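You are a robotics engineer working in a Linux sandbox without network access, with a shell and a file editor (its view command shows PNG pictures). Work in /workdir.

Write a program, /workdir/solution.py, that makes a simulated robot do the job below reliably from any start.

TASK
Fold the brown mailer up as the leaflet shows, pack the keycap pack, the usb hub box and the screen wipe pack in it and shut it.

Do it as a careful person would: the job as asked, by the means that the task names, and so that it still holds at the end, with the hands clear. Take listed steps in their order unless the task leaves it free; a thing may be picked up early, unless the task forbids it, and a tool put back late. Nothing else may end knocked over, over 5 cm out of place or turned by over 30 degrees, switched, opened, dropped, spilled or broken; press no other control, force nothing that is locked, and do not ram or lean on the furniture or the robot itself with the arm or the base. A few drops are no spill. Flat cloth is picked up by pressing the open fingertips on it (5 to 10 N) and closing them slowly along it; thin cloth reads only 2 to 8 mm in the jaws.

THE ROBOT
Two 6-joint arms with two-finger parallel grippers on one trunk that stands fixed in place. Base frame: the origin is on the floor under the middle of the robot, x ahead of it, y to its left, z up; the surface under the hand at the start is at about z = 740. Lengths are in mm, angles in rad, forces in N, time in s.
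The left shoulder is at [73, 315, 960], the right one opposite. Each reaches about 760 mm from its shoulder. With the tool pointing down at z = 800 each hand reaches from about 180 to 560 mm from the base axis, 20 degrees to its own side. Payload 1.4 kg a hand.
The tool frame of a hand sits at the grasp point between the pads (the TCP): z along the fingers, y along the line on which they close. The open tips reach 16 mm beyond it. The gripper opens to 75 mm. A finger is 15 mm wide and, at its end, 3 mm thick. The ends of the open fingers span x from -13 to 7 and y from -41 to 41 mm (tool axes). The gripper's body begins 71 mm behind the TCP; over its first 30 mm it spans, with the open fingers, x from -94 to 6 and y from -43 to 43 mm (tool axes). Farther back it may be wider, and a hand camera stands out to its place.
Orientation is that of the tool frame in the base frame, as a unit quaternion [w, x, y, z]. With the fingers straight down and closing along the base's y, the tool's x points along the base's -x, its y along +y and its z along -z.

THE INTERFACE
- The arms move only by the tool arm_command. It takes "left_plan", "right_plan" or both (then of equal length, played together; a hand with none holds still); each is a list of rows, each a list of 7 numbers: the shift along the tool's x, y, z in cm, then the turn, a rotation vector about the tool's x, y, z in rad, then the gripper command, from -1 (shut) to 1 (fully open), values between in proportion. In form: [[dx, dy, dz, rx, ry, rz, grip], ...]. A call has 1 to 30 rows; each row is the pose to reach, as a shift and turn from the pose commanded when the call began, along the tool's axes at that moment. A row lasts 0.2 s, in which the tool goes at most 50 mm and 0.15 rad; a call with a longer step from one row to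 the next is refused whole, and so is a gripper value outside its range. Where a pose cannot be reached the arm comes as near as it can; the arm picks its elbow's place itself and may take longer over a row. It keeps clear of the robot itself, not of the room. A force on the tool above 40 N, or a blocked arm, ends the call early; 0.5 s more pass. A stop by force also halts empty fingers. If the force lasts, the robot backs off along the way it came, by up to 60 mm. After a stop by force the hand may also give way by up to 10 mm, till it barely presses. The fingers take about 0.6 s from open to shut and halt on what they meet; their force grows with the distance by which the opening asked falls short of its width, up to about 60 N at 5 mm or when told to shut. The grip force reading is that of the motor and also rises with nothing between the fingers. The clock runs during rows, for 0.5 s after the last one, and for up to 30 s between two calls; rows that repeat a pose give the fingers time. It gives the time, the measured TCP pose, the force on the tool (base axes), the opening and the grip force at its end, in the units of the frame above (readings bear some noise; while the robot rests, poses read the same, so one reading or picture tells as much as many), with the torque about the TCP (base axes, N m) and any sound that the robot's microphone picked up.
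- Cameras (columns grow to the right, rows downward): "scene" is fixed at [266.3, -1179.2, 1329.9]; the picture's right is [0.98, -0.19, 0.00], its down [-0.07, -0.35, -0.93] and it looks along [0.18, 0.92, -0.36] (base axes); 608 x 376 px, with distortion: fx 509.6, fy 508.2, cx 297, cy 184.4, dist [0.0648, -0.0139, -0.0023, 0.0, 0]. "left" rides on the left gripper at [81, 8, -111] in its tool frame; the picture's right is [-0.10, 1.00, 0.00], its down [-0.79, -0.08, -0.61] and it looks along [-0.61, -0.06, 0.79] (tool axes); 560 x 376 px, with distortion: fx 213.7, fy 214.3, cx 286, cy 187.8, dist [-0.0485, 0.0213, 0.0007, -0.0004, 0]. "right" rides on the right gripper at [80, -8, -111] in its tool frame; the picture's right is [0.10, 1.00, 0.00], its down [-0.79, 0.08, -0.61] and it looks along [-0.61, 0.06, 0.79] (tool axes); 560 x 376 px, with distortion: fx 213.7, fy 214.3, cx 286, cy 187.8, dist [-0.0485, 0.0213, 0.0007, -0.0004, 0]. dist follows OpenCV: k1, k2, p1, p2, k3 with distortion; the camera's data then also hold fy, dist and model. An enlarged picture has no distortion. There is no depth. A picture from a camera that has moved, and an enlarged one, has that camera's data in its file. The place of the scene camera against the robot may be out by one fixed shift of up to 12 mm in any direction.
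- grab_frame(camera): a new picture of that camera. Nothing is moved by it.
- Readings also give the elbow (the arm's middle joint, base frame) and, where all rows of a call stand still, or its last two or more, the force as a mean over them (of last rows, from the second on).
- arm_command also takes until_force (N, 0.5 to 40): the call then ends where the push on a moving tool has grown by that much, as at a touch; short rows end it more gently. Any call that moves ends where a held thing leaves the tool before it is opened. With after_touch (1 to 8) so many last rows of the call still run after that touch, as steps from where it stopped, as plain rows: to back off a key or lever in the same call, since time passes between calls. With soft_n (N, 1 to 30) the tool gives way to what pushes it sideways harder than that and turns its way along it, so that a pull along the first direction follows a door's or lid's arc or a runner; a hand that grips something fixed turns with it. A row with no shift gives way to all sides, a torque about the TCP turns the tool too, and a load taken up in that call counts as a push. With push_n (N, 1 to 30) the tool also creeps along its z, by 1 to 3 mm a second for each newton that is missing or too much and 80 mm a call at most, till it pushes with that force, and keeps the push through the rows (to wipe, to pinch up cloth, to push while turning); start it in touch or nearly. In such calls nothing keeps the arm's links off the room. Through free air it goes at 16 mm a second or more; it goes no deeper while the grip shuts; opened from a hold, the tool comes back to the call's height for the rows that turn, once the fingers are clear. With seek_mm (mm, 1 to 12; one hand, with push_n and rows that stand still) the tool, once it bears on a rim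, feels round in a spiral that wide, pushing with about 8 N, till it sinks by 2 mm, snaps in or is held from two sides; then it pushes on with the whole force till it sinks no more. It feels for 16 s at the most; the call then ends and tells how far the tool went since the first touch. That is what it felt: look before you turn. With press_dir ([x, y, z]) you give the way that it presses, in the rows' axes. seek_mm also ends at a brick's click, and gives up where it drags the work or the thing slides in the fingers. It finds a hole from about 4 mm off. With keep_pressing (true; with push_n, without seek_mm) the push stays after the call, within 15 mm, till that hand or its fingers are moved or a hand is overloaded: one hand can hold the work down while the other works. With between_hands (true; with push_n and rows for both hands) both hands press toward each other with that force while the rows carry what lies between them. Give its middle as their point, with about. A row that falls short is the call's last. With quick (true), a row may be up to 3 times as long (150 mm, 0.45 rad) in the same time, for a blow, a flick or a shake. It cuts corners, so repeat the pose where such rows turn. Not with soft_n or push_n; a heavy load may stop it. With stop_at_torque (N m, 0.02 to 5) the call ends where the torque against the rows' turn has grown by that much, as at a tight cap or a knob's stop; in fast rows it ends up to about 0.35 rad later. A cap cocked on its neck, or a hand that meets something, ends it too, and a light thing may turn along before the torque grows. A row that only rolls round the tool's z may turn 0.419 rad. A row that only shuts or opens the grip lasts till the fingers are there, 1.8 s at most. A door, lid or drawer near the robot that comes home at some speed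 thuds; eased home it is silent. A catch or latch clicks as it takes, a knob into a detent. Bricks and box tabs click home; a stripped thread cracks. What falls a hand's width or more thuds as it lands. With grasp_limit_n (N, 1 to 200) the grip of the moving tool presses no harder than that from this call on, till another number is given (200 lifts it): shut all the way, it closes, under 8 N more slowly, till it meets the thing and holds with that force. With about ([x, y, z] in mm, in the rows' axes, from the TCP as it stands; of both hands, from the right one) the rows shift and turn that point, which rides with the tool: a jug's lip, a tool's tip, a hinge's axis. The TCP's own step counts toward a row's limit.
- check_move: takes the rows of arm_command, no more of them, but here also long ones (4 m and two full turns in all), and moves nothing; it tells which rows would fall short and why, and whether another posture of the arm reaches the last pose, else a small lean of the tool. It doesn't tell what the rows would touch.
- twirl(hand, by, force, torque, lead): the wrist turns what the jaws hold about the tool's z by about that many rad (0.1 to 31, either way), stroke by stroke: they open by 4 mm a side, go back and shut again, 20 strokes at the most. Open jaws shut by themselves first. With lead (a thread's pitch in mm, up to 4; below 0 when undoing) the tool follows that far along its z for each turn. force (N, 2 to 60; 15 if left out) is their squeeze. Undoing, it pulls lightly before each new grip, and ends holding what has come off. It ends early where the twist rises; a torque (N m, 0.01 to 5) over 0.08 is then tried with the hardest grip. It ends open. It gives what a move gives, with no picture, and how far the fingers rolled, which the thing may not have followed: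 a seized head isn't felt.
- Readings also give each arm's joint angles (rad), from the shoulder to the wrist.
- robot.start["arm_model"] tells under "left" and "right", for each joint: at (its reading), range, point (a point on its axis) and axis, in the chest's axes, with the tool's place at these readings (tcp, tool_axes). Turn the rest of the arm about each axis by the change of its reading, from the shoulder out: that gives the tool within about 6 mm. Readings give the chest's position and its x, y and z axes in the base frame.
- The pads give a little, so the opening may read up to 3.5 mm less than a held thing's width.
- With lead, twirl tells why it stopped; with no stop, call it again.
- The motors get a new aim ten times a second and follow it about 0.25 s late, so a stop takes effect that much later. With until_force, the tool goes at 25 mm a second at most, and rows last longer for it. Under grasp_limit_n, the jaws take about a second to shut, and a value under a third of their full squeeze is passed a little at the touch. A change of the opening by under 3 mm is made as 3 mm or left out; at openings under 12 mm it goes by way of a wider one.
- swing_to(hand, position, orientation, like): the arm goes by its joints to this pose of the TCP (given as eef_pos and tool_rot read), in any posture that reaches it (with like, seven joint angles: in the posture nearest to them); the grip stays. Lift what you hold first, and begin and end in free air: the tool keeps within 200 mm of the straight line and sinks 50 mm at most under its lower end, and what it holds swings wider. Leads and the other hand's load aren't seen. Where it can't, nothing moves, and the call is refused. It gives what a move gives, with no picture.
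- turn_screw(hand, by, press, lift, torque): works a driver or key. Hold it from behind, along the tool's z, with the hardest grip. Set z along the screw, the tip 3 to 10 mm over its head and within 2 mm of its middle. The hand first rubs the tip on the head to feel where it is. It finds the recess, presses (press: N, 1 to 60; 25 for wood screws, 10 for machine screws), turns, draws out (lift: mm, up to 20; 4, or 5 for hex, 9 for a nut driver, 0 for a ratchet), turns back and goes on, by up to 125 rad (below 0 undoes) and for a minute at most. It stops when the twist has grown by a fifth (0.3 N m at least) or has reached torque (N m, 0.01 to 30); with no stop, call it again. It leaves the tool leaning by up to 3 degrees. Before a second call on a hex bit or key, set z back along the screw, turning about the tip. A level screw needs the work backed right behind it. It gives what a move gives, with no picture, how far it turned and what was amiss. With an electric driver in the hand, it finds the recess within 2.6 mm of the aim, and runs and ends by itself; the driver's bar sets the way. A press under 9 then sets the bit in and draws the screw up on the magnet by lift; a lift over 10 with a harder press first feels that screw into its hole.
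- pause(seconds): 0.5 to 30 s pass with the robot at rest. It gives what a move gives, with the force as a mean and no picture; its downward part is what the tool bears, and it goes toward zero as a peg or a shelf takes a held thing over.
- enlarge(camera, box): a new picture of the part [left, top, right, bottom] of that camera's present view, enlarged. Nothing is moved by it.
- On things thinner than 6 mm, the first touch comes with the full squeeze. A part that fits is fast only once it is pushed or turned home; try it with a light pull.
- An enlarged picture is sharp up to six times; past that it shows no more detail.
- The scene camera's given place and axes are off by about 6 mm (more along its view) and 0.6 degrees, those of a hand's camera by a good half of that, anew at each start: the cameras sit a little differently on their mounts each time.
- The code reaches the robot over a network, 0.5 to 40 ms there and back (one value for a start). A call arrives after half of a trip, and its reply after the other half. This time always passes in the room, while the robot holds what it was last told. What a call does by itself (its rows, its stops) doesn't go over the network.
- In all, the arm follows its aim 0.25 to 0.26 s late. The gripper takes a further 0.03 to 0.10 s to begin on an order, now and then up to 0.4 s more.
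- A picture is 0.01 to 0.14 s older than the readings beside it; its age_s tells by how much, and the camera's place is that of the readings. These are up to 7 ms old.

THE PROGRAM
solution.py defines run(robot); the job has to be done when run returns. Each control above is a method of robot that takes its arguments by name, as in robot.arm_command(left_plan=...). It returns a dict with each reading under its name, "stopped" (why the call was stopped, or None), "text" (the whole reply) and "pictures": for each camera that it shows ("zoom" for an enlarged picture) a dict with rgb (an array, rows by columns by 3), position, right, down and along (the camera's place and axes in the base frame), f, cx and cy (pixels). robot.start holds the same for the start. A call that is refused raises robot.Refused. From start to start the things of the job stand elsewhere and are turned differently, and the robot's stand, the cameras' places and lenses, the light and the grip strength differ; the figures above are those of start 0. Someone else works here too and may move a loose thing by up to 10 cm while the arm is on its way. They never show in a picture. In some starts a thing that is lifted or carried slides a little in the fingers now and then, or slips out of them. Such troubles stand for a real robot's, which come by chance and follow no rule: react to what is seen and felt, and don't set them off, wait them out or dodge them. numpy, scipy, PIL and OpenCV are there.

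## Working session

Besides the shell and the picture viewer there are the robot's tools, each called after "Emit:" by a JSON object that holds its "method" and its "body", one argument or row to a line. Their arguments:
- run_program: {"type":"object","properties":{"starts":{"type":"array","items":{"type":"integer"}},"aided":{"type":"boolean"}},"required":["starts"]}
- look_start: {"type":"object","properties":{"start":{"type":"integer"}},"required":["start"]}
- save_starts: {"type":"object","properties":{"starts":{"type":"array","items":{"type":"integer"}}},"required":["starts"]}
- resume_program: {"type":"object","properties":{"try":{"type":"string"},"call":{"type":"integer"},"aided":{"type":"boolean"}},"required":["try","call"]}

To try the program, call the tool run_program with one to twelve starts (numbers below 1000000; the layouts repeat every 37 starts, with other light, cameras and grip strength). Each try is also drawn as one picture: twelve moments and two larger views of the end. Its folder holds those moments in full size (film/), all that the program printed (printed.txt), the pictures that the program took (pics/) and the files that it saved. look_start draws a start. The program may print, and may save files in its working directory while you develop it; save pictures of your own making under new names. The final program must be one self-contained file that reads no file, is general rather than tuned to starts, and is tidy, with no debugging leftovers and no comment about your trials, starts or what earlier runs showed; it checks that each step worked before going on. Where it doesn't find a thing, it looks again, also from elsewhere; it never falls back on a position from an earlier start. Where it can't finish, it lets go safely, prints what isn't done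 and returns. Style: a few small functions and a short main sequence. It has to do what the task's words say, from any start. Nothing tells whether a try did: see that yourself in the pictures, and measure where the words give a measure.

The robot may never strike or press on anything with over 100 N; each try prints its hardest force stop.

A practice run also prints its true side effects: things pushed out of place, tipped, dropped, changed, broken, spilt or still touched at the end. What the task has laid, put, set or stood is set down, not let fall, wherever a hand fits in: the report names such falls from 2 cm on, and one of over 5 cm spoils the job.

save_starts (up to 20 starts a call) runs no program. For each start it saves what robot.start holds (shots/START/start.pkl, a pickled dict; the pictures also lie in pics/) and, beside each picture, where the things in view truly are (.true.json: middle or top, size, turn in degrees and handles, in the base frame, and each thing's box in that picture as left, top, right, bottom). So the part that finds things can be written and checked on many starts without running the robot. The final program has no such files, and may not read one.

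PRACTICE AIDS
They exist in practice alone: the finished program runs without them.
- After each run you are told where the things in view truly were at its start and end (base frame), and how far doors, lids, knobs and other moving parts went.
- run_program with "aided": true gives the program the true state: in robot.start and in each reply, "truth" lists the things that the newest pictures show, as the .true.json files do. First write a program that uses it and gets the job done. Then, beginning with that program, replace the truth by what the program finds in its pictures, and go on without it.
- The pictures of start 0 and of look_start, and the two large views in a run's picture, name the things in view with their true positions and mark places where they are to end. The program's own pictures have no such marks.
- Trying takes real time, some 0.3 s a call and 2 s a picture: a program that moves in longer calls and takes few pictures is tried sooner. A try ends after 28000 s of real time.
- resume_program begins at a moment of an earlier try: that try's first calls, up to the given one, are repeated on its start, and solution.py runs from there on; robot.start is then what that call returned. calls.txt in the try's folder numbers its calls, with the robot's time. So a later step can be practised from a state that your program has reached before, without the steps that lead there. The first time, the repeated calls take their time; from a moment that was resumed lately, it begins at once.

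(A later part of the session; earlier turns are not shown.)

```bash
cd /workdir && ls && cat src/core.py
```

```text
c1.py
c2.py
c3.py
c4.py
c5.py
ctl0.py
dev.py
dry.py
go.sh
ld.py
lib0.py
mk.sh
mont.py
o.py
o.sh
old
opt.py
p1.py
pics
runs
shape.py
shots
solution.py
src
start0
summ.py
t1.py
t2.py
t3.py
v
vis0.py
x.py
x0.py
x1.py
x2.py
x3.py
x4.py
x5.py
x6.py
"""Folds a roll-end mailer, packs three things in it and shuts it."""
import cv2
import numpy as np
from scipy.ndimage import map_coordinates
from scipy.optimize import least_squares
from scipy.spatial.transform import Rotation

TABLE = 740.0
CARD = 3.0
LEFT, RIGHT = 1, -1


class Trouble(Exception):
    """A step could not be done."""


# ---------------------------------------------------------------- geometry

def sin(degrees):
    return np.sin(np.radians(degrees))


def cos(degrees):
    return np.cos(np.radians(degrees))


def rotation(vector):
    return cv2.Rodrigues(np.array(vector, float))[0]


def rotvec(matrix):
    return Rotation.from_matrix(matrix).as_rotvec()


def about_z(degrees):
    return rotation([0, 0, np.radians(degrees)])


def unit(v):
    return v / np.linalg.norm(v, axis=-1, keepdims=True)


# -------------------------------------------------------------------- arms

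LINKS = np.array([[20, 0, 0], [0, 0, 264], [245, 0, 60], [74, 0, 0], [0, 0, 0], [166.3, 0, -44]])
JOINT_AXES = (2, 1, 1, 1, 2, 0)
LOWER = np.array([-2.58, -1.535, -1.535, -1.535, -1.535, -2.059])
UPPER = np.array([2.58, 2.059, 1.483, 1.535, 1.535, 2.059])
FLANGE = np.array([[0, 0, 1.0], [0, 1, 0], [-1, 0, 0]])
STIFFNESS = np.array([80, 80, 80, 10, 10, 10.0])  # N m / rad
FRICTION = np.array([7.7, 11.5, 18, 21, 18, 15]) / 1000  # rad by which a joint trails its command
LOAD_FRICTION = np.array([0, 2, 0, 7, 0, 0]) / 1000  # and for each N m that it bears
SAG = np.array([0, 4, 1, 1, 0, 0]) / 1000
TIP = 16.0
# Mean and spread (mm, mrad) of the terms by which a hand differs from its readings, as in error_terms.
ERROR_PRIOR = np.array([
    (-2, 8), (0, 8), (-7, 4), (0, 35), (12, 30), (0, 35),  # joint zeros
    (-3, .2), (-1.6, .5), (-.5, .2), (-2.7, 1.4), (-2.2, 1.7), (-2.8, 2.7),  # backlash
    (-1.3, 1), (0, 1.3), (6.7, 1), (3.2, 1), (0, 1), (-.6, 1),  # joint scales
    (1.5, .3), (0, .3), (6.4, 1.5), (6.7, 1.8), (1.7, .1), (1.7, .1),  # bending and play under weight
    (0, 9), (-1, 6), (-2.7, 2), (0, 3), (-15.5, 7),  # seat of the shoulder
    (-1.8, .3), (0, .3), (-1.4, .5), (0, 2.5), (-2, 1),  # seat of the hand
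    (-2.5, .1), (-2.7, .1), (-.8, .1)])  # link lengths


def chain(side, q):
    """The tool's place and axes, and each joint's place and axis."""
    p, R, points, axes = np.array([60, 300.0 * side, 960]), np.eye(3), [], []
    for angle, axis, link in zip(q, JOINT_AXES, LINKS):
        points.append(p)
        axes.append(R[:, axis])
        R = R @ rotation(np.eye(3)[axis] * angle)
        p = p + R @ link
    return p, R @ FLANGE, np.array(points), np.array(axes)


def solve_joints(side, p, R):
    """Joint angles for a tool pose; the arm is left stretched where it cannot reach."""
    wrist = p - 166.3 * R[:, 2] - 44 * R[:, 0] - [60, 300 * side, 960]
    pan = np.arctan2(wrist[1], wrist[0])
    M = rotation([0, 0, -pan]) @ R @ FLANGE.T
    pitch = np.pi / 2 - np.arctan2(M[0, 0], -M[2, 0])
    r, z = np.hypot(*wrist[:2]) - 20 - 74 * np.cos(pitch), wrist[2] + 74 * np.sin(pitch)
    upper, fore = np.linalg.norm(LINKS[1:3], axis=1)
    span = np.clip(np.hypot(r, z), 20, upper + fore - .1)
    shoulder = np.arctan2(r, z) - np.arccos((upper ** 2 + span ** 2 - fore ** 2) / (2 * upper * span))
    elbow = np.arctan2(245, -60) - np.arccos((upper ** 2 + fore ** 2 - span ** 2) / (2 * upper * fore))
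    return np.array([pan, shoulder, elbow, pitch - shoulder - elbow,
                     np.arcsin(np.clip(M[1, 0], -1, 1)), np.arctan2(-M[1, 2], M[1, 1])])


def joint_room(q):
    """How far the posture is from a joint's limit or a stretched elbow."""
    return min((q - LOWER).min(), (UPPER - q).min(), q[2] + 1.1)


def statics(side, q):
    """The tool's Jacobian, and the torque of the arm's own weight at each joint."""
    p, R, P, axes = chain(side, q)
    centres = [*(P[1:4] + P[2:5]) / 2, P[4] + 20 * R[:, 2], P[4] + 75 * R[:, 2]]
    weight = np.zeros(6)
    for n, (centre, mass) in enumerate(zip(centres, (1.47, .98, .47, .4, .55)), 2):
        arm = centre - P[:n]
        weight[:n] += mass * 9.81e-3 * (arm[:, 0] * axes[:n, 1] - arm[:, 1] * axes[:n, 0])
    return np.vstack([np.cross(axes, p - P).T, axes.T]), weight


def error_terms(side, q, drive):
    """Shift and turn of the true hand for one unit of each term of ERROR_PRIOR."""
    p, R, P, _ = chain(side, q)
    J, weight = statics(side, q)
    J, one, none = J / 1000, np.eye(3), np.zeros((3, 3))
    return np.hstack([
        J, J * drive, J * q, (J * weight)[:, 1:5], (J * np.tanh(weight / .05))[:, 3:5],
        np.vstack([one, none]), np.vstack([np.cross(one, p - P[0]).T, one])[:, :2] / 1000,
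        np.vstack([R, none]), np.vstack([none, R])[:, :2] / 1000,
        np.vstack([unit(P[2:5] - P[1:4]).T, none])])


class Aim:
    """Where a hand is to be: the middle of its fingertips, its axes, its opening and its push."""

    def __init__(self, tip, axes, width=0.0, push=(0, 0, 0)):
        self.tip, self.axes, self.width, self.push = np.array(tip, float), axes, width, np.array(push, float)

    def but(self, shift=(0, 0, 0), width=None, push=(0, 0, 0)):
        return Aim(self.tip + shift, self.axes, self.width if width is None else width, push)

    def toward(self, other, share):
        turn = rotation(rotvec(other.axes @ self.axes.T) * share)
        return Aim(self.tip + (other.tip - self.tip) * share, turn @ self.axes,
                   self.width + (other.width - self.width) * share, self.push + (other.push - self.push) * share)

    def rows_to(self, other, step):
        turn = np.linalg.norm(rotvec(other.axes @ self.axes.T))
        return int(np.ceil(max(1, np.linalg.norm(other.tip - self.tip) / step, turn / (.1 if step < 15 else .2))))


class Arm:
    """One arm: what it was told, where it truly is, and how to command it past its friction."""

    def __init__(self, side, reading):
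        self.side, self.name = side, "left" if side == LEFT else "right"
        self.terms = ERROR_PRIOR[:, 0].copy()
        self.certainty = np.diag(ERROR_PRIOR[:, 1] ** -2.0)
        self.read(reading)
        self.restart(self.q)

    def read(self, reading):
        w, x, y, z = reading[self.name + "_tool_rot"]
        axes = Rotation.from_quat([x, y, z, w]).as_matrix()
        self.q = solve_joints(self.side, np.array(reading[self.name + "_eef_pos"]), axes)
        self.width = reading[self.name + "_width"]

    def restart(self, command):
        self.command, self.wanted, self.drive = command, self.q, np.zeros(6)
        self.aim = Aim(self.tip(), self.pose()[1], self.width)

    def present_terms(self):
        drive = np.clip((self.command - self.q) / (FRICTION + [0, .018, 0, .004, 0, 0]), -1, 1)
        return error_terms(self.side, self.q, drive)

    def pose(self):
        p, R = chain(self.side, self.q)[:2]
        error = self.present_terms() @ self.terms
        return p + error[:3], rotation(error[3:]) @ R

    def tip(self):
        p, R = self.pose()
        return p + TIP * R[:, 2]

    def learn(self, p, R):
        """Improves the error terms from a tool pose that was seen."""
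        scale = np.array([2, 2, 2, 400, 400, 400])
        believed_p, believed_R = self.pose()
        terms = self.present_terms() * scale[:, None]
        self.certainty = self.certainty + terms.T @ terms
        miss = np.r_[p - believed_p, rotvec(R @ believed_R.T)] * scale
        self.terms = self.terms + np.linalg.solve(self.certainty, terms.T @ miss)

    def joints(self, aim, drive=0):
        p = aim.tip - TIP * aim.axes[:, 2]
        q = solve_joints(self.side, p, aim.axes)
        for _ in range(2):
            error = error_terms(self.side, q, drive) @ self.terms
            q = solve_joints(self.side, p - error[:3], rotation(-error[3:]) @ aim.axes)
        return q

    def reaches(self, *aims):
        return all(joint_room(self.joints(aim)) > .08 for aim in aims)

    def advance(self, aim):
        """Takes the next aim of a path and gives the tool pose to command for it."""
        q = self.joints(aim)
        self.drive = np.clip(self.drive + (q - self.wanted) / .003, -1, 1)
        J, weight = statics(self.side, q)
        lead = FRICTION + LOAD_FRICTION * abs(weight) - self.terms[6:12] / 1000
        command = q + self.drive * lead - SAG + J[:3].T @ aim.push / 1000 / STIFFNESS
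        self.aim, self.wanted, self.command = aim, q, np.clip(command, LOWER + .01, UPPER - .01)
        return chain(self.side, self.command)[:2]

    def plan(self, aims):
        p0, R0 = chain(self.side, self.command)[:2]
        rows = []
        for aim in aims:
            p, R = self.advance(aim)
            grip = min(aim.width / 37.5 - 1, 1) if aim.width > 6 else -1
            rows.append([float(v) for v in (*R0.T @ (p - p0) / 10, *rotvec(R0.T @ R), grip)])
        return rows


class Body:
    """Both arms."""

    def __init__(self, robot):
        self.robot = robot
        self.arms = {side: Arm(side, robot.start) for side in (LEFT, RIGHT)}

    def take(self, reply):
        for arm in self.arms.values():
            arm.read(reply)
        return reply

    def wait(self, seconds):
        self.take(self.robot.pause(seconds=seconds))

    def go(self, side, *aims, step=8, **options):
        return self.go_together({side: aims}, step, **options)

    def go_together(self, ways, step=8, **options):
        """Leads the hands through their aims in straight lines, at `step` mm a row; gives the replies' text."""
        paths = {side: [self.arms[side].aim] for side in ways}
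        for aims in zip(*ways.values()):
            count = max(path[-1].rows_to(aim, step) for path, aim in zip(paths.values(), aims))
            for path, aim in zip(paths.values(), aims):
                path += [path[-1].toward(aim, k / count) for k in range(1, count + 1)]
        for side, aims in ways.items():
            if min(joint_room(self.arms[side].joints(aim)) for aim in aims) < -.03:
                raise Trouble(f"the {self.arms[side].name} arm does not reach")
        text = ""
        for first in range(1, len(next(iter(paths.values()))), 30):
            plans = {self.arms[side].name + "_plan": self.arms[side].plan(path[first:first + 30])
                     for side, path in paths.items()}
            reply = self.take(self.robot.arm_command(quick=True, **plans, **options))
            text += reply["text"]
            if reply["stopped"] or "out of reach" in reply["text"]:
                raise Trouble(reply["stopped"] or "a move fell short")
        return text
```

```bash
cd /workdir && cat src/see.py src/job.py dev.py x0.py go.sh mk.sh
```

```text
# ------------------------------------------------------------- the mailer

def mirrored(half):
    return half + [(u, -v) for u, v in half[::-1]]


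def die_cut():
    """The blank's panels (u toward the lid, v to the left): parent, a point of the hinge, its axis, outline."""
    panels = {
        "base": (None, (0, 0), (1, 0), mirrored([(-56.5, 93.3), (56.5, 93.3)])),
        "front": ("base", (-56.5, 0), (0, 1),
                  mirrored([(-56.5, 90), (-119, 90), (-119, 11.5), (-111.2, 7.7), (-108, .1)])),
        "back": ("base", (56.5, 0), (0, -1), mirrored([(56.5, 90), (119.6, 90)])),
        "lid": ("back", (119.6, 0), (0, -1), mirrored([(119.6, 82.3), (229.5, 82.3)])),
        "tuck": ("lid", (229.5, 0), (0, -1),
                 mirrored([(229.5, 77.7), (265.7, 76.6), (275, 73.6), (282.2, 66.6), (285.8, 56.5)]))}
    sided = {
        "front ear": ("front", [(-116.7, 90), (-115.3, 117), (-101.2, 141.8), (-63, 141.8), (-59.5, 138), (-59.5, 90)]),
        "back ear": ("back", [(59.5, 90), (59.5, 138), (63, 141.8), (101.2, 141.8), (115.3, 117), (116.7, 90)]),
        "outer": ("base", [(-57.5, 93.3), (-57.5, 156.3), (57.5, 156.3), (57.5, 93.3)]),
        "top": ("outer", [(-53.8, 156.3), (-53.5, 163.2), (53.5, 163.2), (53.8, 156.3)]),
        "inner": ("top", [(-53.5, 163.2), (-50.5, 223.3), (-41, 223.4), (-39, 225.5), (-21, 225.5), (-19, 223.4),
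                          (19, 223.4), (21, 225.5), (39, 225.5), (41, 223.4), (50.5, 223.3), (53.5, 163.2)]),
        "wing": ("lid", [(123, 82.3), (127.9, 99.8), (136.2, 111.3), (152.2, 125.1), (168.9, 135.3),
                         (203.2, 135.3), (222.9, 82.3)])}
    for side in (LEFT, RIGHT):
        for name, (parent, outline) in sided.items():
            panels[name, side] = (parent if parent in panels else (parent, side), (0, side * outline[0][1]),
                                  (side, 0), [(u, side * v) for u, v in outline])
    return panels


def cut_edges(panels, spacing=3):
    """Points along the blank's cut edges: their panel, place, and outward direction."""
    outlines = [np.float32(panel[3]) for panel in panels.values()]
    found = []
    for number, outline in enumerate(outlines):
        turn = np.sign(cv2.contourArea(outline, True))
        for a, b in zip(outline, np.roll(outline, -1, 0)):
            length = np.linalg.norm(b - a)
            out = turn * np.array([b[1] - a[1], a[0] - b[0]]) / length
            for along in np.linspace(1.5, length - 1.5, int(length / spacing) * (length > 7)):
                point = a + (b - a) * along / length
                if all(cv2.pointPolygonTest(o, tuple(map(float, point + 4 * out)), False) < 0 for o in outlines):
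                    found.append((number, (*point, 0), (*out, 0)))
    return [np.array(column) for column in zip(*found)]


PANELS = die_cut()
EDGE_PANEL, EDGE_POINT, EDGE_OUT = cut_edges(PANELS)


class Mailer:
    """Where the mailer stands, and the angle of each of its creases."""

    def __init__(self, x, y, turn, folds=None):
        self.centre, self.turn, self.axes = np.array([x, y, TABLE]), turn, about_z(turn)
        self.folds = dict(folds or dict.fromkeys(PANELS, 0.0))

    def world(self, point):
        return self.centre + np.asarray(point) @ self.axes.T

    def local(self, point):
        return (point - self.centre) @ self.axes

    def changed(self, shift=(0, 0, 0), folds=()):
        return Mailer(*self.centre[:2] + shift[:2], self.turn + shift[2], {**self.folds, **dict(folds)})

    def frames(self):
        """Turn and shift that take each panel's middle plane from the flat blank to the room."""
        frames = {None: (self.axes, self.centre + [0, 0, CARD / 2])}
        for name, (parent, point, axis, _) in PANELS.items():
            R, t = frames[parent]
            hinge, fold = np.array([*point, 0]), rotation(np.radians(self.folds[name]) * np.array([*axis, 0]))
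            frames[name] = (R @ fold, t + R @ (hinge - fold @ hinge))
        return [np.array([frames[name][k] for name in PANELS]) for k in (0, 1)]

    def edges(self, eye):
        """The cut edges' points on the face that is turned to the eye, and their outward directions and normals."""
        R, t = (each[EDGE_PANEL] for each in self.frames())
        points, normals = np.einsum("nij,nj->ni", R, EDGE_POINT) + t, R[:, :, 2]
        normals = normals * np.sign(((eye - points) * normals).sum(1))[:, None]
        return points + normals * CARD / 2, np.einsum("nij,nj->ni", R, EDGE_OUT), normals


def folded(panel, point, *angles):
    """Where a point of a panel comes to lie when the panel, its parent and so on are folded by these angles."""
    for angle in angles:
        panel, hinge, axis, _ = PANELS[panel]
        point = (*hinge, CARD / 2) + rotation(np.radians(angle) * np.array([*axis, 0])) @ np.subtract(point, (*hinge, CARD / 2))
    return point


# ------------------------------------------------------------------ seeing

class View:
    """A picture and the place of its camera."""

    def __init__(self, picture):
        self.rgb = cv2.GaussianBlur(picture["rgb"].astype(np.float32), (0, 0), .7)
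        self.grey, self.brown = self.rgb.mean(2), self.rgb[..., 0] - self.rgb[..., 2]
        self.focal = np.array([picture["f"], picture.get("fy", picture["f"])])
        self.middle, self.dist = np.array([picture["cx"], picture["cy"]]), picture.get("dist", np.zeros(5))
        u, _, vt = np.linalg.svd(np.array([picture["right"], picture["down"], picture["along"]]).T)
        self.eye, self.axes = np.array(picture["position"], float), u @ vt

    def project(self, points, nudge=np.zeros(6)):
        """Pixels of points; `nudge` shifts (mm) and turns (5 mrad) the camera."""
        d = (points - self.eye - nudge[:3]) @ (rotation(nudge[3:] / 200) @ self.axes)
        x, y = np.moveaxis(np.clip(d[..., :2] / np.maximum(d[..., 2:], 1), -2, 2), -1, 0)
        k1, k2, p1, p2, k3 = self.dist
        r = x * x + y * y
        gain = 1 + k1 * r + k2 * r ** 2 + k3 * r ** 3
        bent = [x * gain + 2 * p1 * x * y + p2 * (r + 2 * x * x), y * gain + p1 * (r + 2 * y * y) + 2 * p2 * x * y]
        return self.middle + self.focal * np.stack(bent, -1)

    def nudge(self, nudge):
        self.eye, self.axes = self.eye + nudge[:3], rotation(nudge[3:] / 200) @ self.axes

    def shows(self, pixels, border=4):
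        return ((pixels > border) & (pixels < np.array(self.grey.shape[::-1]) - 1 - border)).all(-1)

    def across(self, points, along, out):
        """Pixels of points on edges, and the picture's directions that lead outward across them."""
        pixels = self.project(points)
        normals = unit((self.project(points + along / 2) - pixels)[:, ::-1] * [-1, 1] + 1e-9)
        return pixels, normals * np.sign(((self.project(points + out / 2) - pixels) * normals).sum(1))[:, None]


def sample(image, pixels):
    return map_coordinates(image, [pixels[..., 1], pixels[..., 0]], order=1, mode="nearest")


def steepest_drop(image, pixels, normals, reach):
    """Where the image falls most steeply within `reach` pixels along each normal, and by how much."""
    steps = np.arange(-reach - 1, reach + 1.01, .25)
    values = sample(image, pixels[:, None] + steps[:, None] * normals[:, None])
    drops, steps = values[:, :-8] - values[:, 8:], steps[4:-4]
    best = drops.max(1)
    weights = np.clip(drops - .6 * best[:, None], 0, None) * (abs(steps - steps[drops.argmax(1), None]) < 2) + 1e-9
    offsets = (weights * steps).sum(1) / weights.sum(1)
    return pixels + offsets[:, None] * normals, best * (abs(offsets) < reach - .3)


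def fit_camera(view, blank, reaches):
    """Moves the view's camera till the flat blank's outline fits the picture; gives the number of points that fit."""
    for reach in reaches:
        points, out, up = blank.edges(view.eye)
        pixels, normals = view.across(points, np.cross(out, up), out)
        found, drop = steepest_drop(view.brown, pixels, normals, reach)
        clear = sample(view.grey, found + 6 * normals) > .8 * sample(view.grey, found - 3 * normals)
        use = (drop > 6) & view.shows(pixels) & clear
        fit = least_squares(
            lambda x: np.r_[((view.project(points[use], x) - found[use]) * normals[use]).sum(1), x * .01 * reach],
            np.zeros(6), loss="cauchy", f_scale=reach / 8)
        view.nudge(fit.x)
    return (abs(fit.fun[:-6]) < 1.2).sum()


FINGER_OUTLINE = np.array([(-30, 1.2, -11), (-7, .3, 16), (6, .2, 16.9), (6, 3.3, 18.3), (6, 8.2, -9.5), (6, 25.5, -51)])


def fit_mount(picture, p, R, width):
    """The hand camera's place and axes in the tool frame, from the outline of the open fingers."""
    view = View(picture)
    view.eye, view.axes = R.T @ (view.eye - p), R.T @ view.axes
    shares = [np.linspace(*s) for s in ((.1, .8, 6), (.15, .7, 5), (.4, .6, 5), (.15, .85, 8), (.1, .7, 10))]
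    outline = FINGER_OUTLINE + [0, width / 2, 0]
    rim = np.array([(a + (b - a) * s, unit(b - a)) for a, b, some in zip(outline, outline[1:], shares) for s in some])
    points, along = np.vstack([rim, rim * [1, -1, 1]]).transpose(1, 0, 2)
    signs, x = np.repeat([1, -1], len(rim))[:, None], np.zeros(6)
    for reach in (10, 6, 3, 2):
        pixels = view.project(points, x)
        normals = unit((view.project(points + along / 5, x) - pixels)[:, ::-1] * [1, -1]) * signs
        image = np.log(view.grey + 10) * 50 if reach > 2 else view.grey
        found, rise = steepest_drop(-image, pixels, normals, reach)
        use = rise > 6
        x = least_squares(
            lambda y: np.r_[((view.project(points[use], y) - found[use]) * normals[use]).sum(1), y[:3] / 10, y[3:] / 4.7],
            x, loss="cauchy", f_scale=max(.5, reach / 5)).x
    view.nudge(x)
    return view.eye, view.axes


# ------------------------------------------------------------------ the job

def attitude(side, yaw, pitch, roll):
    """Tool axes: camera turned outward by yaw, wrist leant toward the camera by pitch and sideways by roll."""
    lean = rotation(np.radians([-side * roll, 0, 0])) @ rotation(np.radians([0, -pitch, 0]))
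    return about_z(-side * yaw) @ lean @ np.diag([-1.0, 1, -1])


class Job(Body):
    def __init__(self, robot):
        super().__init__(robot)
        self.mailer = None

    def at(self, side, point, angles, width=0, push=(0, 0, 0), finger=0):
        """An aim in the mailer's frame, with v counted toward the hand's own side; `finger` picks one fingertip."""
        own, axes = np.array([1, side, 1]), self.mailer.axes @ attitude(side, *angles)
        return Aim(self.mailer.world(own * point) - finger * side * width / 2 * axes[:, 1], axes, width,
                   self.mailer.axes @ (own * push))

    def view(self, side):
        arm = self.arms[side]
        view = View(self.robot.grab_frame(camera=arm.name)["pictures"][arm.name])
        p, R = arm.pose()
        view.eye, view.axes = p + R @ arm.mount[0], R @ arm.mount[1]
        return view

    def calibrate(self, side, reaches):
        arm, view = self.arms[side], self.view(side)
        count = fit_camera(view, self.mailer, reaches)
        R = view.axes @ arm.mount[1].T
        S.P('cal', side, count, view.eye - R @ arm.mount[0] - arm.pose()[0])
        if count > 150:
            arm.learn(view.eye - R @ arm.mount[0], R)
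# ---- development harness
import pickle, base64, traceback, time
np.set_printoptions(precision=1,suppress=True,linewidth=200)
SHORT={'front wall':'F','back wall':'B','lid':'Lid','tuck flap':'T','left front ear':'lfe','right front ear':'rfe','left back ear':'lbe','right back ear':'rbe','left outer wall':'lo','right outer wall':'ro','left wall top':'lt','right wall top':'rt','left inner wall':'li','right inner wall':'ri','left lid wing':'lw','right lid wing':'rw'}
class Spy:
    def __init__(s,r):
        s.r=r;s.start=r.start;s.Refused=r.Refused;s.n=0;s.f=open('out.txt','w');s.T={};s.fresh=set();s.log=[];s.marks={};s.tag='';s.body=None;s.last=r.start
        s.seen(r.start)
        if 'scene' in r.start.get('pictures',{}): s.scene={k:v for k,v in r.start['pictures']['scene'].items() if k!='rgb'}
    def seen(s,r):
        if r.get('truth'):
            d={t['name'].replace('brown mailer ',''):t for t in r['truth']};s.T.update(d);s.fresh=set(d)
            for w,sg in(('back',1),('front',-1)):
                for sd,k in((1,'left'),(-1,'right')):
                    if w+' wall' not in d and f'{k} {w} ear' in d:
                        a=np.array(d[f'{k} {w} ear']['axis'])*sd;s.T[w+' wall']=dict(s.T.get(w+' wall',{}),now=np.degrees(np.arctan2(a[2]*sg,np.hypot(*a[:2])*np.sign(a[0]))),fake=1);s.fresh.add(w+' wall')
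    def P(s,*a): print(*a,file=s.f,flush=True)
    def __getattr__(s,name):
        def call(**kw):
            r=getattr(s.r,name)(**kw);s.n+=1;s.seen(r)
            if 't' in r: s.last=r
            if r.get('stopped'): s.P('STOPPED',s.n,r['stopped'])
            for l in r['text'].split('\n'):
                if any(k in l for k in('reach','sound','click','heard','thud')): s.P('   !',s.n,l[:300])
            for k,p in (r.get('pictures') or {}).items():
                if name in('grab_frame','enlarge'): s.log.append(dict(n=s.n,tag=s.tag,cam=kw['camera'],pic=p,truth={k:s.T[k] for k in s.fresh},state=s.state()))
            return r
        return call
    def state(s): return pickle.dumps({k:v for k,v in s.body.__dict__.items() if k!='robot'}) if s.body else None
    def mark(s,name): s.marks[name]=dict(n=s.n,state=s.state(),scene=s.scene,T=s.T);s.P(f'== mark {name} call {s.n} t={s.last["t"]:.0f}')
    def zoom(s,P,half,tag=''):
        c=s.scene;d=np.array(P)-c['position'];z=d@c['along'];s.tag=tag
        x=c['cx']+c['f']*(d@c['right'])/z;y=c['cy']+c['f']*(d@c['down'])/z;h=c['f']*half/z
        s.enlarge(camera='scene',box=[int(v) for v in(max(0,x-1.6*h),max(0,y-h),min(608,x+1.6*h),min(376,y+h))]);s.tag=''
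    def new(s,k,v):
        old=s.__dict__.setdefault('old',{});r='' if old.get(k)==v else v;old[k]=v;return r
    def snap(s,cam,tag): s.tag=tag;s.grab_frame(camera=cam);s.tag=''
    def st(s,tag='',pic=None):
        b=s.body;m=b.mailer
        if isinstance(pic,str): s.snap(pic.rstrip('!'),tag if pic[-1]=='!' else '')
        elif pic is not None: s.zoom(m.world(pic[:3]),pic[3],tag)
        o=f"{tag} #{s.n} "+' '.join(s.new(a.name,f"{a.name[0].upper()}{m.local(a.tip()).round().astype(int)}e{(m.axes.T@(a.tip()-a.aim.tip)).round().astype(int)}w{a.width:.0f}") for a in b.arms.values())
        if 'brown mailer' in s.fresh: t=s.T['brown mailer'];o+=s.new('M',f" M{m.local(np.array(t['centre'])).round().astype(int)}{(t['yaw']+180-m.turn)%180-90:.0f}/{t.get('tilt')}")
        o+=' '+' '.join(f"{SHORT.get(k,k)}={s.T[k]['now']:.0f}" for k in sorted(s.fresh) if abs(s.T[k].get('now',0))>1.6)
        s.P(' '.join(o.split()).replace('[ ','['));s.marks[str(s.n)]=dict(n=s.n,state=s.state(),scene=s.scene,T=dict(s.T))
import sys,types
class Unp(pickle.Unpickler):
    def find_class(s,m,n): return globals()[n] if not m.startswith(('numpy','builtins','copyreg')) and n in globals() else super().find_class(m,n)
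def loads(b):
    import io;return Unp(io.BytesIO(b)).load()
_m=types.ModuleType('sol');sys.modules['sol']=_m
for _k,_v in list(globals().items()):
    if isinstance(_v,type) and _v.__module__==Spy.__module__ and _v is not Spy: setattr(_m,_k,_v);_v.__module__='sol'
def run(robot):
    global S
    S=Spy(robot)
    try:
        if 'STATE' in globals():
            d=pickle.loads(base64.b64decode(STATE));b=Job.__new__(Job);b.__dict__.update(loads(d['state']));b.robot=S;S.n=d['n'];S.scene=d['scene'];S.T={**d['T'],**S.T}
        else: b=Job(S)
        S.body=b;test(b)
    except Exception: S.P(''.join(traceback.format_exc().splitlines(True)[-14:]));S.st('fail',[0,0,80,200])
    finally: pickle.dump(dict(log=S.log,marks=S.marks),open('log.pkl','wb'))
def truepose(b):
    T=S.T;m=T['brown mailer'];an=[np.radians(m['yaw']+90)]
    for k,o in(('front wall',90),('back wall',-90),('left outer wall',0),('right outer wall',180)):
        if k in S.fresh and 'fake' not in T[k]: an+=[np.arctan2(T[k]['axis'][1],T[k]['axis'][0])-np.radians(o)]*2
    b.mailer=Mailer(*m['centre'][:2],np.degrees(np.angle(np.exp(2j*np.array(an)).sum())/2),b.mailer and b.mailer.folds)
def begin(b):
    truepose(b)
    for s,a in b.arms.items(): a.mount=fit_mount(S.start['pictures'][a.name],*chain(s,a.q)[:2],a.width)
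    for i,(p,an) in enumerate([((-60,190,170),(45,15,0)),((0,230,110),(90,25,0)),((-90,130,90),(0,15,15)),((20,150,70),(110,10,-10))]):
        b.go_together({s:[b.at(s,p,an,75)] for s in(1,-1)},step=40)
        for s in(1,-1): b.calibrate(s,(12,8,5,3,3) if i else (24,24,16,10,6,3,3))
    S.mark('cal')
cat x0.py $1 > x.py; python3 dry.py x.py $2 $3; sh mk.sh x.py $2 $3
cat src/core.py src/see.py src/job.py dev.py $1 > solution.py
if [ -n "$2" ]; then python3 -c "
import pickle,base64,glob,sys
f=glob.glob('runs/$2*/log.pkl')[0];d=pickle.load(open(f,'rb'))['marks']['$3'];print(f,d['n'],file=sys.stderr)
print('STATE=',base64.b64encode(pickle.dumps(d)))" >> solution.py; fi
python3 -c "import ast;ast.parse(open('solution.py').read())"
```

```bash
cd /workdir && cat x5.py x6.py
```

```text
def front(b):
    at=b.at;s=-1;H=(90,35,14)
    def P(A,R,T,out=0,ov=0,first=False):
        lam=-7+.3*A if first else np.interp(A,[10,100,140],[-10,-10,-18]);mu=max(lam,A-90)
        p=folded('front',(-119-out,42,0),A)-ov*np.array([sin(mu),0,cos(mu)])
        return at(s,p,(90,np.interp(A,[20,90],[25,38]),lam),36,(R*cos(A)+T*sin(A),0,-R*sin(A)+T*cos(A)),-1)
    b.go(s,at(s,(-110,120,70),(90,28,0),40),step=30);S.st('','right')
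    b.go(-s,at(-s,(20,10,30),H,0),step=30);b.go(-s,at(-s,(20,10,6),H,0),at(-s,(20,10,6),H,0,(0,0,-22)),at(-s,(20,10,6),H,0,(-4,0,-22)))
    b.go(s,P(0,0,0,9,-25,1),step=30)
    b.go(s,P(0,0,0,9,0,1),P(0,0,-2,9,0,1),P(0,2,-2,0,0,1),P(0,8,-2,0,0,1),step=5);S.st('in')
    for A,T in((2,1),(8,2),(15,3),(25,3),(35,3),(45,3),(55,3)): b.go(s,P(A,9,T,0,0,1),step=4);S.st(f'up{A}')
    b.go(s,P(55,0,3,0,0,1),P(55,0,0,10,0,1),step=4);S.st('rel');r=S.T['front wall']['now']
    if r<8: raise Trouble('no lift')
    ov=min(12,62*sin(r)-3)
    b.go(s,P(r+15,0,0,12,0),P(r,0,0,10,ov),step=10)
    for top,dwell in((125,0),(125,15),(138,15),(146,15),(152,15)):
        R=lambda A:np.interp(A,[20,60,100],[7,2,0]);T=lambda A:np.interp(A,[20,125,150],[4,3.5,7])
        b.go(s,P(r,0,0,0,ov),P(r,R(r),0,0,ov),P(r,R(r),1,0,ov),step=5)
        for k,A in enumerate(np.linspace(r+10,top,6)):
            b.go(s,P(A,R(A),T(A),0,ov),step=5)
            if not dwell or k==5: S.st(f'A{A:.0f}')
        if S.T['front wall']['now']<100 and 'DRY' not in globals(): raise Trouble('lost')
        if dwell: b.wait(dwell);S.st('dwelt',[-20,0,30,90] if top>140 else None)
        b.go(s,*[P(A,0,1,0,ov) for A in np.linspace(top,.6*top,6)],P(.46*top,0,0,2,ov),step=6)
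        S.st(f'rel');r=S.T['front wall']['now']
        if r>85: break
    b.mailer.folds['front']=r
    b.go(s,P(r-10,0,0,30,ov));b.go(s,at(s,(-20,120,100),(90,35,-10)),step=25);S.mark('front')
def back(b):
    at=b.at;s=1;H=(90,30,-5)
    b.go(s,at(s,(20,10,6),(90,35,14)),at(s,(20,10,30),(90,35,14)));b.go(s,at(s,(120,130,80),(62,36,4),70),step=30);S.st('look','scene');truepose(b)
    b.go(-s,at(-s,(0,40,40),H,0),step=30);b.go(-s,at(-s,(0,40,6),H,0),at(-s,(0,40,6),H,0,(0,0,-18)))
    def L(A,R,T,out=0,up=0): return at(s,folded(('wing',1),(216.3+out,100+.37*out,up),min(A/3,6),min(A*.65,12),A),(62,36,4-.5*A),70,(-R*.93*cos(A*1.3)-T*sin(A),-R*.37,-R*.93*sin(A*1.3)+T*cos(A)),1)
    b.go(s,L(0,0,0,10,25),step=30)
    b.go(s,L(0,0,0,10),L(0,0,-2,10),L(0,2,-2),L(0,5,-1),step=6);S.st('in','right')
    for a in([1,3,10],[20],[30],[40],[45],[50],[55]): b.go(s,*[L(A,5,1) for A in a],step=6);S.st(f'up{a[-1]}')
    b.go(s,L(55,0,1),L(55,0,0,14),step=6);S.st('lift');r=S.T['back wall']['now']
    def P(A,bend=1,R=None,out=0,ov=16):
        I=lambda *v:np.interp(A,[10,40,80,100,125,155],v)
        lam=I(-2,8,20,15,5,5);mu=max(lam,A+7*bend-90);a=A+4*bend
        R=I(5,3,1.5,1.5,1,0) if R is None else R;T=I(1.5,1.5,1.2,1.2,1.8,4.5)*bend
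        p=folded(('wing',1),(216.3+out,100+.37*out,0),4*bend,7*bend,A)+ov*np.array([sin(mu),0,-cos(mu)])
        k=I(0,0,0,0,1,1);p=p*(1-k)+k*folded('lid',(152,79,-2),7,A)
        return at(s,p,(I(62,65,85,95,107,107),I(36,36,42,48,56,56),-lam),70,(-R*cos(a)-T*sin(a),-R*I(.37,.2,0,0,0,0),-R*sin(a)+T*cos(a)),1)
    ov=min(16,70*sin(r)-4)
    b.go(s,P(r+15,0,0,14,ov),P(r,0,0,14,ov),step=20)
    b.go(s,P(r,0,0,0,ov),P(r,0,None,0,ov),P(r,0,None,0,ov),*[P(A,ov=ov) for A in np.linspace(r+10,82,6)],step=8);S.st('up82')
    if S.T['back wall']['now']<70 and 'DRY' not in globals(): raise Trouble('lost')
    b.go(s,P(70,.6),P(55,.2,0),P(40,0,0),P(36,0,0,5));S.st('rest');r=S.T['back wall']['now']
    b.go(-s,at(-s,(0,40,20),H),step=6);H=(90,35,0)
    b.go(-s,at(-s,(0,178,30),H,70),step=25);b.go(-s,at(-s,(0,178,6),H,70),at(-s,(0,178,6),H,70,(0,0,-20)));S.st('hold','right')
    for top,dwell in((125,0),(125,15),(138,15),(146,15),(152,15)):
        b.go(s,P(r,0,0),*[P(A) for A in np.linspace(r+15,top,12)],step=10)
        S.st(f'top{top}')
        if dwell: b.wait(dwell);S.st('dwelt')
        b.go(s,*[P(A) for A in np.linspace(top,95,6)],P(.5*top,0,0,5),step=10)
        S.st('rel');r=S.T['back wall']['now']
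        if r>85: break
    b.mailer.folds['back']=r
    b.go(s,P(r-8,0,0,35));S.st('later',[20,0,90,150]);S.mark('back')
def test(b):
    if 'DRY' in globals(): S.T['front wall']['now']=S.T['back wall']['now']=14
    front(b);back(b)
def now(n,s=0): return S.T[{0:'',1:'left ',-1:'right '}[s]+n]['now']
def cam(s): return 'left' if s>0 else 'right'
def park(b,s): b.go(s,b.at(s,(-40,190,110),(70,25,0),b.arms[s].aim.width),step=30)
def hold(b,s):
    a=b.at(s,(-56.5,55,45),(90,35,0),0)
    b.go(s,a.but((0,0,45),30),step=30);b.go(s,a.but(width=30),a,a,a,a.but(push=(0,0,-18)),step=10)
def unhold(b,s):
    a=b.arms[s].aim;b.go(s,a.but(),a.but(width=30),a.but(width=30),a.but((0,0,45),30),step=10);park(b,s)
def ear(b,s,sg,top=143,e0=-30):
    an=(11,50,41) if sg>0 else (90,50,0);n='back ear' if sg>0 else 'front ear'
    def E(e,T=1.5,d=42,z=38,off=5): return b.at(s,(sg*(57.5-d*sin(e)+off*cos(e)),90+d*cos(e)+off*sin(e),z),an,0,(-sg*T*cos(e),-T*sin(e),0))
    b.go(s,*[E(e,0,75,50) for e in np.linspace(90,e0,4)],step=30)
    b.go(s,E(e0,0),*[E(e) for e in np.linspace(e0+15,top,10)],step=8);S.st(n);b.wait(10)
    b.go(s,*[E(e,.5) for e in(125,105,85)],E(65,0),E(70,0,75,50),step=10);S.st('rel');b.mailer.folds[n,s]=85
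def nudge(b,s):
    an=(90,55,0);b.go(s,b.at(s,(20,165,130),an),b.at(s,(112,165,125),an),step=30)
    b.go(s,b.at(s,(112,120,125),an),b.at(s,(48,120,130),an),b.at(s,(75,120,130),an),b.at(s,(75,165,130),an),step=12);S.st('nudge')
def wall(b,s):
    at=b.at;U=-10;z=3
    def L(A,R,T,out=0,up=0): t=min(A*.5,10);return at(s,folded(('inner',1),(U,223.4+out,up),t,t,A)+[0,0,z],(0,30,5-.5*A),56,(0,-R*cos(A+t)-T*sin(A),-R*sin(A+t)+T*cos(A)),1)
    b.go(s,L(0,0,0,10,25),step=30)
    b.go(s,L(0,0,0,7),L(0,0,-2,7),step=6);S.st('down');z+=(b.arms[s].tip()-b.arms[s].aim.tip)[2]
    b.go(s,L(0,0,-1,7),L(0,2,-1),L(0,4.5,-1),L(0,4.5,-1),L(0,4.5,0),step=6);S.st('in')
    for a in([1,3,10,20],[30,40],[50]): b.go(s,*[L(A,4.5,1) for A in a],step=6);S.st(f'up{a[-1]}')
    b.go(s,L(40,3,1),L(30,2,0),L(20,0,0),L(20,0,0,15),step=6);S.st('lift');r=now('outer wall',s) if 'DRY' not in globals() else 20
    if r<12: raise Trouble('no lift')
    def P(o,t,T=1,R=0,out=0):
        a=o+2*t;lam=np.interp(a,[20,120,180,260],[35,20,15,0]);mu=max(11-lam,a-90)
        p=folded(('inner',1),(U,223.4+out,0),t,t,o)+16*np.array([0,sin(mu),-cos(mu)])+np.interp(a,[120,260],[3,0])*np.array([0,cos(mu),sin(mu)])
        w=np.interp(a,[120,170],[0,75]);w=min(w,(98-p[1])/cos(lam)) if a>190 else w
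        return at(s,p,(0,28,lam),w,(0,-R*cos(a)-T*sin(a),-R*sin(a)+T*cos(a)),-1)
    b.go(s,P(r,0,0,0,20),step=14);b.go(s,P(r,0,0),P(r,0,0,1.5));S.st('hook')
    for o,t in((40,7),(60,7),(88,8),(90,20),(90,32),(90,45),(90,55),(90,65),(90,75),(90,85)):
        b.go(s,P(o,t,1 if t<10 else 2.5,1*(o<70)),step=7);S.st(f'{o}/{t}',cam(-s)+'!' if t in(45,65,85) else None)
    a=at(s,(U,89.8,18),(0,28,0),0);b.go(s,a,a,a,a);S.st('squeeze',cam(-s)+'!')
    b.go(s,*[a.but(width=30)]*3);S.st('open');b.go(s,a.but((0,0,70),40),step=12);park(b,s);S.st('done',[0,0,40,100])
def test(b):
    ear(b,1,1,e0=30);ear(b,1,-1,e0=30);nudge(b,1);park(b,1);S.st('ears',cam(-1)+'!');wall(b,1)
```

Emit:
{"method": "resume_program", "body": {
  "try": "029_start14",
  "call": 151,
  "aided": true
}}

```text
start 14: the program ran to its end; ended at 427 s after 20 calls; force stops 0; side effects: parcel front is still touched; picture: runs/030_start14/film.png
truly, at the start (base frame, mm): brown mailer middle [391.0, -1.0, 741.0], turned -85.0 degrees; keycap pack middle [450.0, 319.0, 749.0], turned -15.0 degrees; brown mailer inside top [395.0, -1.0, 743.0], turned -85.0 degrees; usb hub box middle [552.0, 203.0, 749.0], turned -135.0 degrees; screen wipe pack middle [459.0, -332.0, 748.0], turned -82.0 degrees; brown mailer right front ear middle [314.0, -123.0, 741.0], turned to -0.0 degrees (shut 90.0, open 0.0); brown mailer right outer wall middle [402.0, -126.0, 741.0], turned to -0.0 degrees (shut 90.0, open 0.0); brown mailer front wall middle [304.0, -9.0, 741.0], turned to -0.0 degrees (shut 90.0, open 0.0); brown mailer right wall top middle [404.0, -161.0, 741.0], turned to 0.0 degrees (shut 90.0, open 0.0); brown mailer right inner wall middle [407.0, -195.0, 741.0], turned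 to 0.0 degrees (shut 90.0, open 0.0); brown mailer right back ear middle [487.0, -109.0, 741.0], turned to 0.0 degrees (shut 90.0, open 0.0); brown mailer back wall middle [479.0, 6.0, 741.0], turned to -0.0 degrees (shut 90.0, open 0.0); brown mailer left front ear middle [295.0, 106.0, 741.0], turned to -0.0 degrees (shut 90.0, open 0.0); brown mailer left outer wall middle [381.0, 123.0, 741.0], turned to -0.0 degrees (shut 90.0, open 0.0); brown mailer right lid wing middle [574.0, -92.0, 741.0], turned to 0.0 degrees (shut 90.0, open 0.0); brown mailer left wall top middle [378.0, 158.0, 741.0], turned to 0.0 degrees (shut 90.0, open 0.0)
truly, at the end (base frame, mm): brown mailer middle [387.0, -3.0, 742.0], turned -84.0 degrees; keycap pack middle [450.0, 319.0, 749.0], turned -15.0 degrees; brown mailer inside top [391.0, -3.0, 743.0], turned -84.0 degrees; screen wipe pack middle [459.0, -332.0, 748.0], turned -82.0 degrees; brown mailer right front ear middle [365.0, -106.0, 772.0], turned to 67.9 degrees (shut 90.0, open 0.0); brown mailer front wall middle [331.0, -10.0, 773.0], turned to 90.2 degrees (shut 90.0, open 0.0); brown mailer left inner wall middle [365.0, 190.0, 745.0], turned to -1.6 degrees (shut 90.0, open 0.0); brown mailer left wall top middle [369.0, 156.0, 742.0], turned to 5.8 degrees (shut 90.0, open 0.0); brown mailer right outer wall middle [401.0, -128.0, 742.0], turned to 0.1 degrees (shut 90.0, open 0.0); brown mailer right back ear middle [433.0, -100.0, 773.0], turned to 63.1 degrees (shut 90.0, open 0.0); brown mailer left outer wall middle [373.0, 121.0, 742.0], turned to 0.1 degrees (shut 90.0, open 0.0); brown mailer left front ear middle [346.0, 83.0, 772.0], turned to 89.3 degrees (shut 90.0, open 0.0); brown mailer left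 lid wing middle [435.0, 108.0, 860.0], turned to 1.4 degrees (shut 90.0, open 0.0); brown mailer left back ear middle [409.0, 94.0, 773.0], turned to 80.4 degrees (shut 90.0, open 0.0); brown mailer right wall top middle [404.0, -162.0, 742.0], turned to -0.3 degrees (shut 90.0, open 0.0); brown mailer back wall middle [444.0, 3.0, 773.0], turned to 87.4 degrees (shut 90.0, open 0.0)
truly, parts that move: brown mailer right front ear turns from 90 (shut) to 0 (open) degrees: -0 at the start, -13.4 to 134.8 on the way, 67.9 at the end; brown mailer right outer wall turns from 90 (shut) to 0 (open) degrees: -0 at the start, -0 to 0.1 on the way, 0.1 at the end; brown mailer front wall turns from 90 (shut) to 0 (open) degrees: -0 at the start, -0 to 90.9 on the way, 90.2 at the end; brown mailer right wall top turns from 90 (shut) to 0 (open) degrees: 0 at the start, -0.3 to 0 on the way, -0.3 at the end; brown mailer right inner wall turns from 90 (shut) to 0 (open) degrees: 0 at the start, 0 to 0.4 on the way, 0.3 at the end; brown mailer right back ear turns from 90 (shut) to 0 (open) degrees: 0 at the start, -21.7 to 125.6 on the way, 63.1 at the end; brown mailer back wall turns from 90 (shut) to 0 (open) degrees: -0 at the start, -0 to 88.4 on the way, 87.4 at the end; brown mailer left front ear turns from 90 (shut) to 0 (open) degrees: -0 at the start, -10 to 150 on the way, 89.3 at the end
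```

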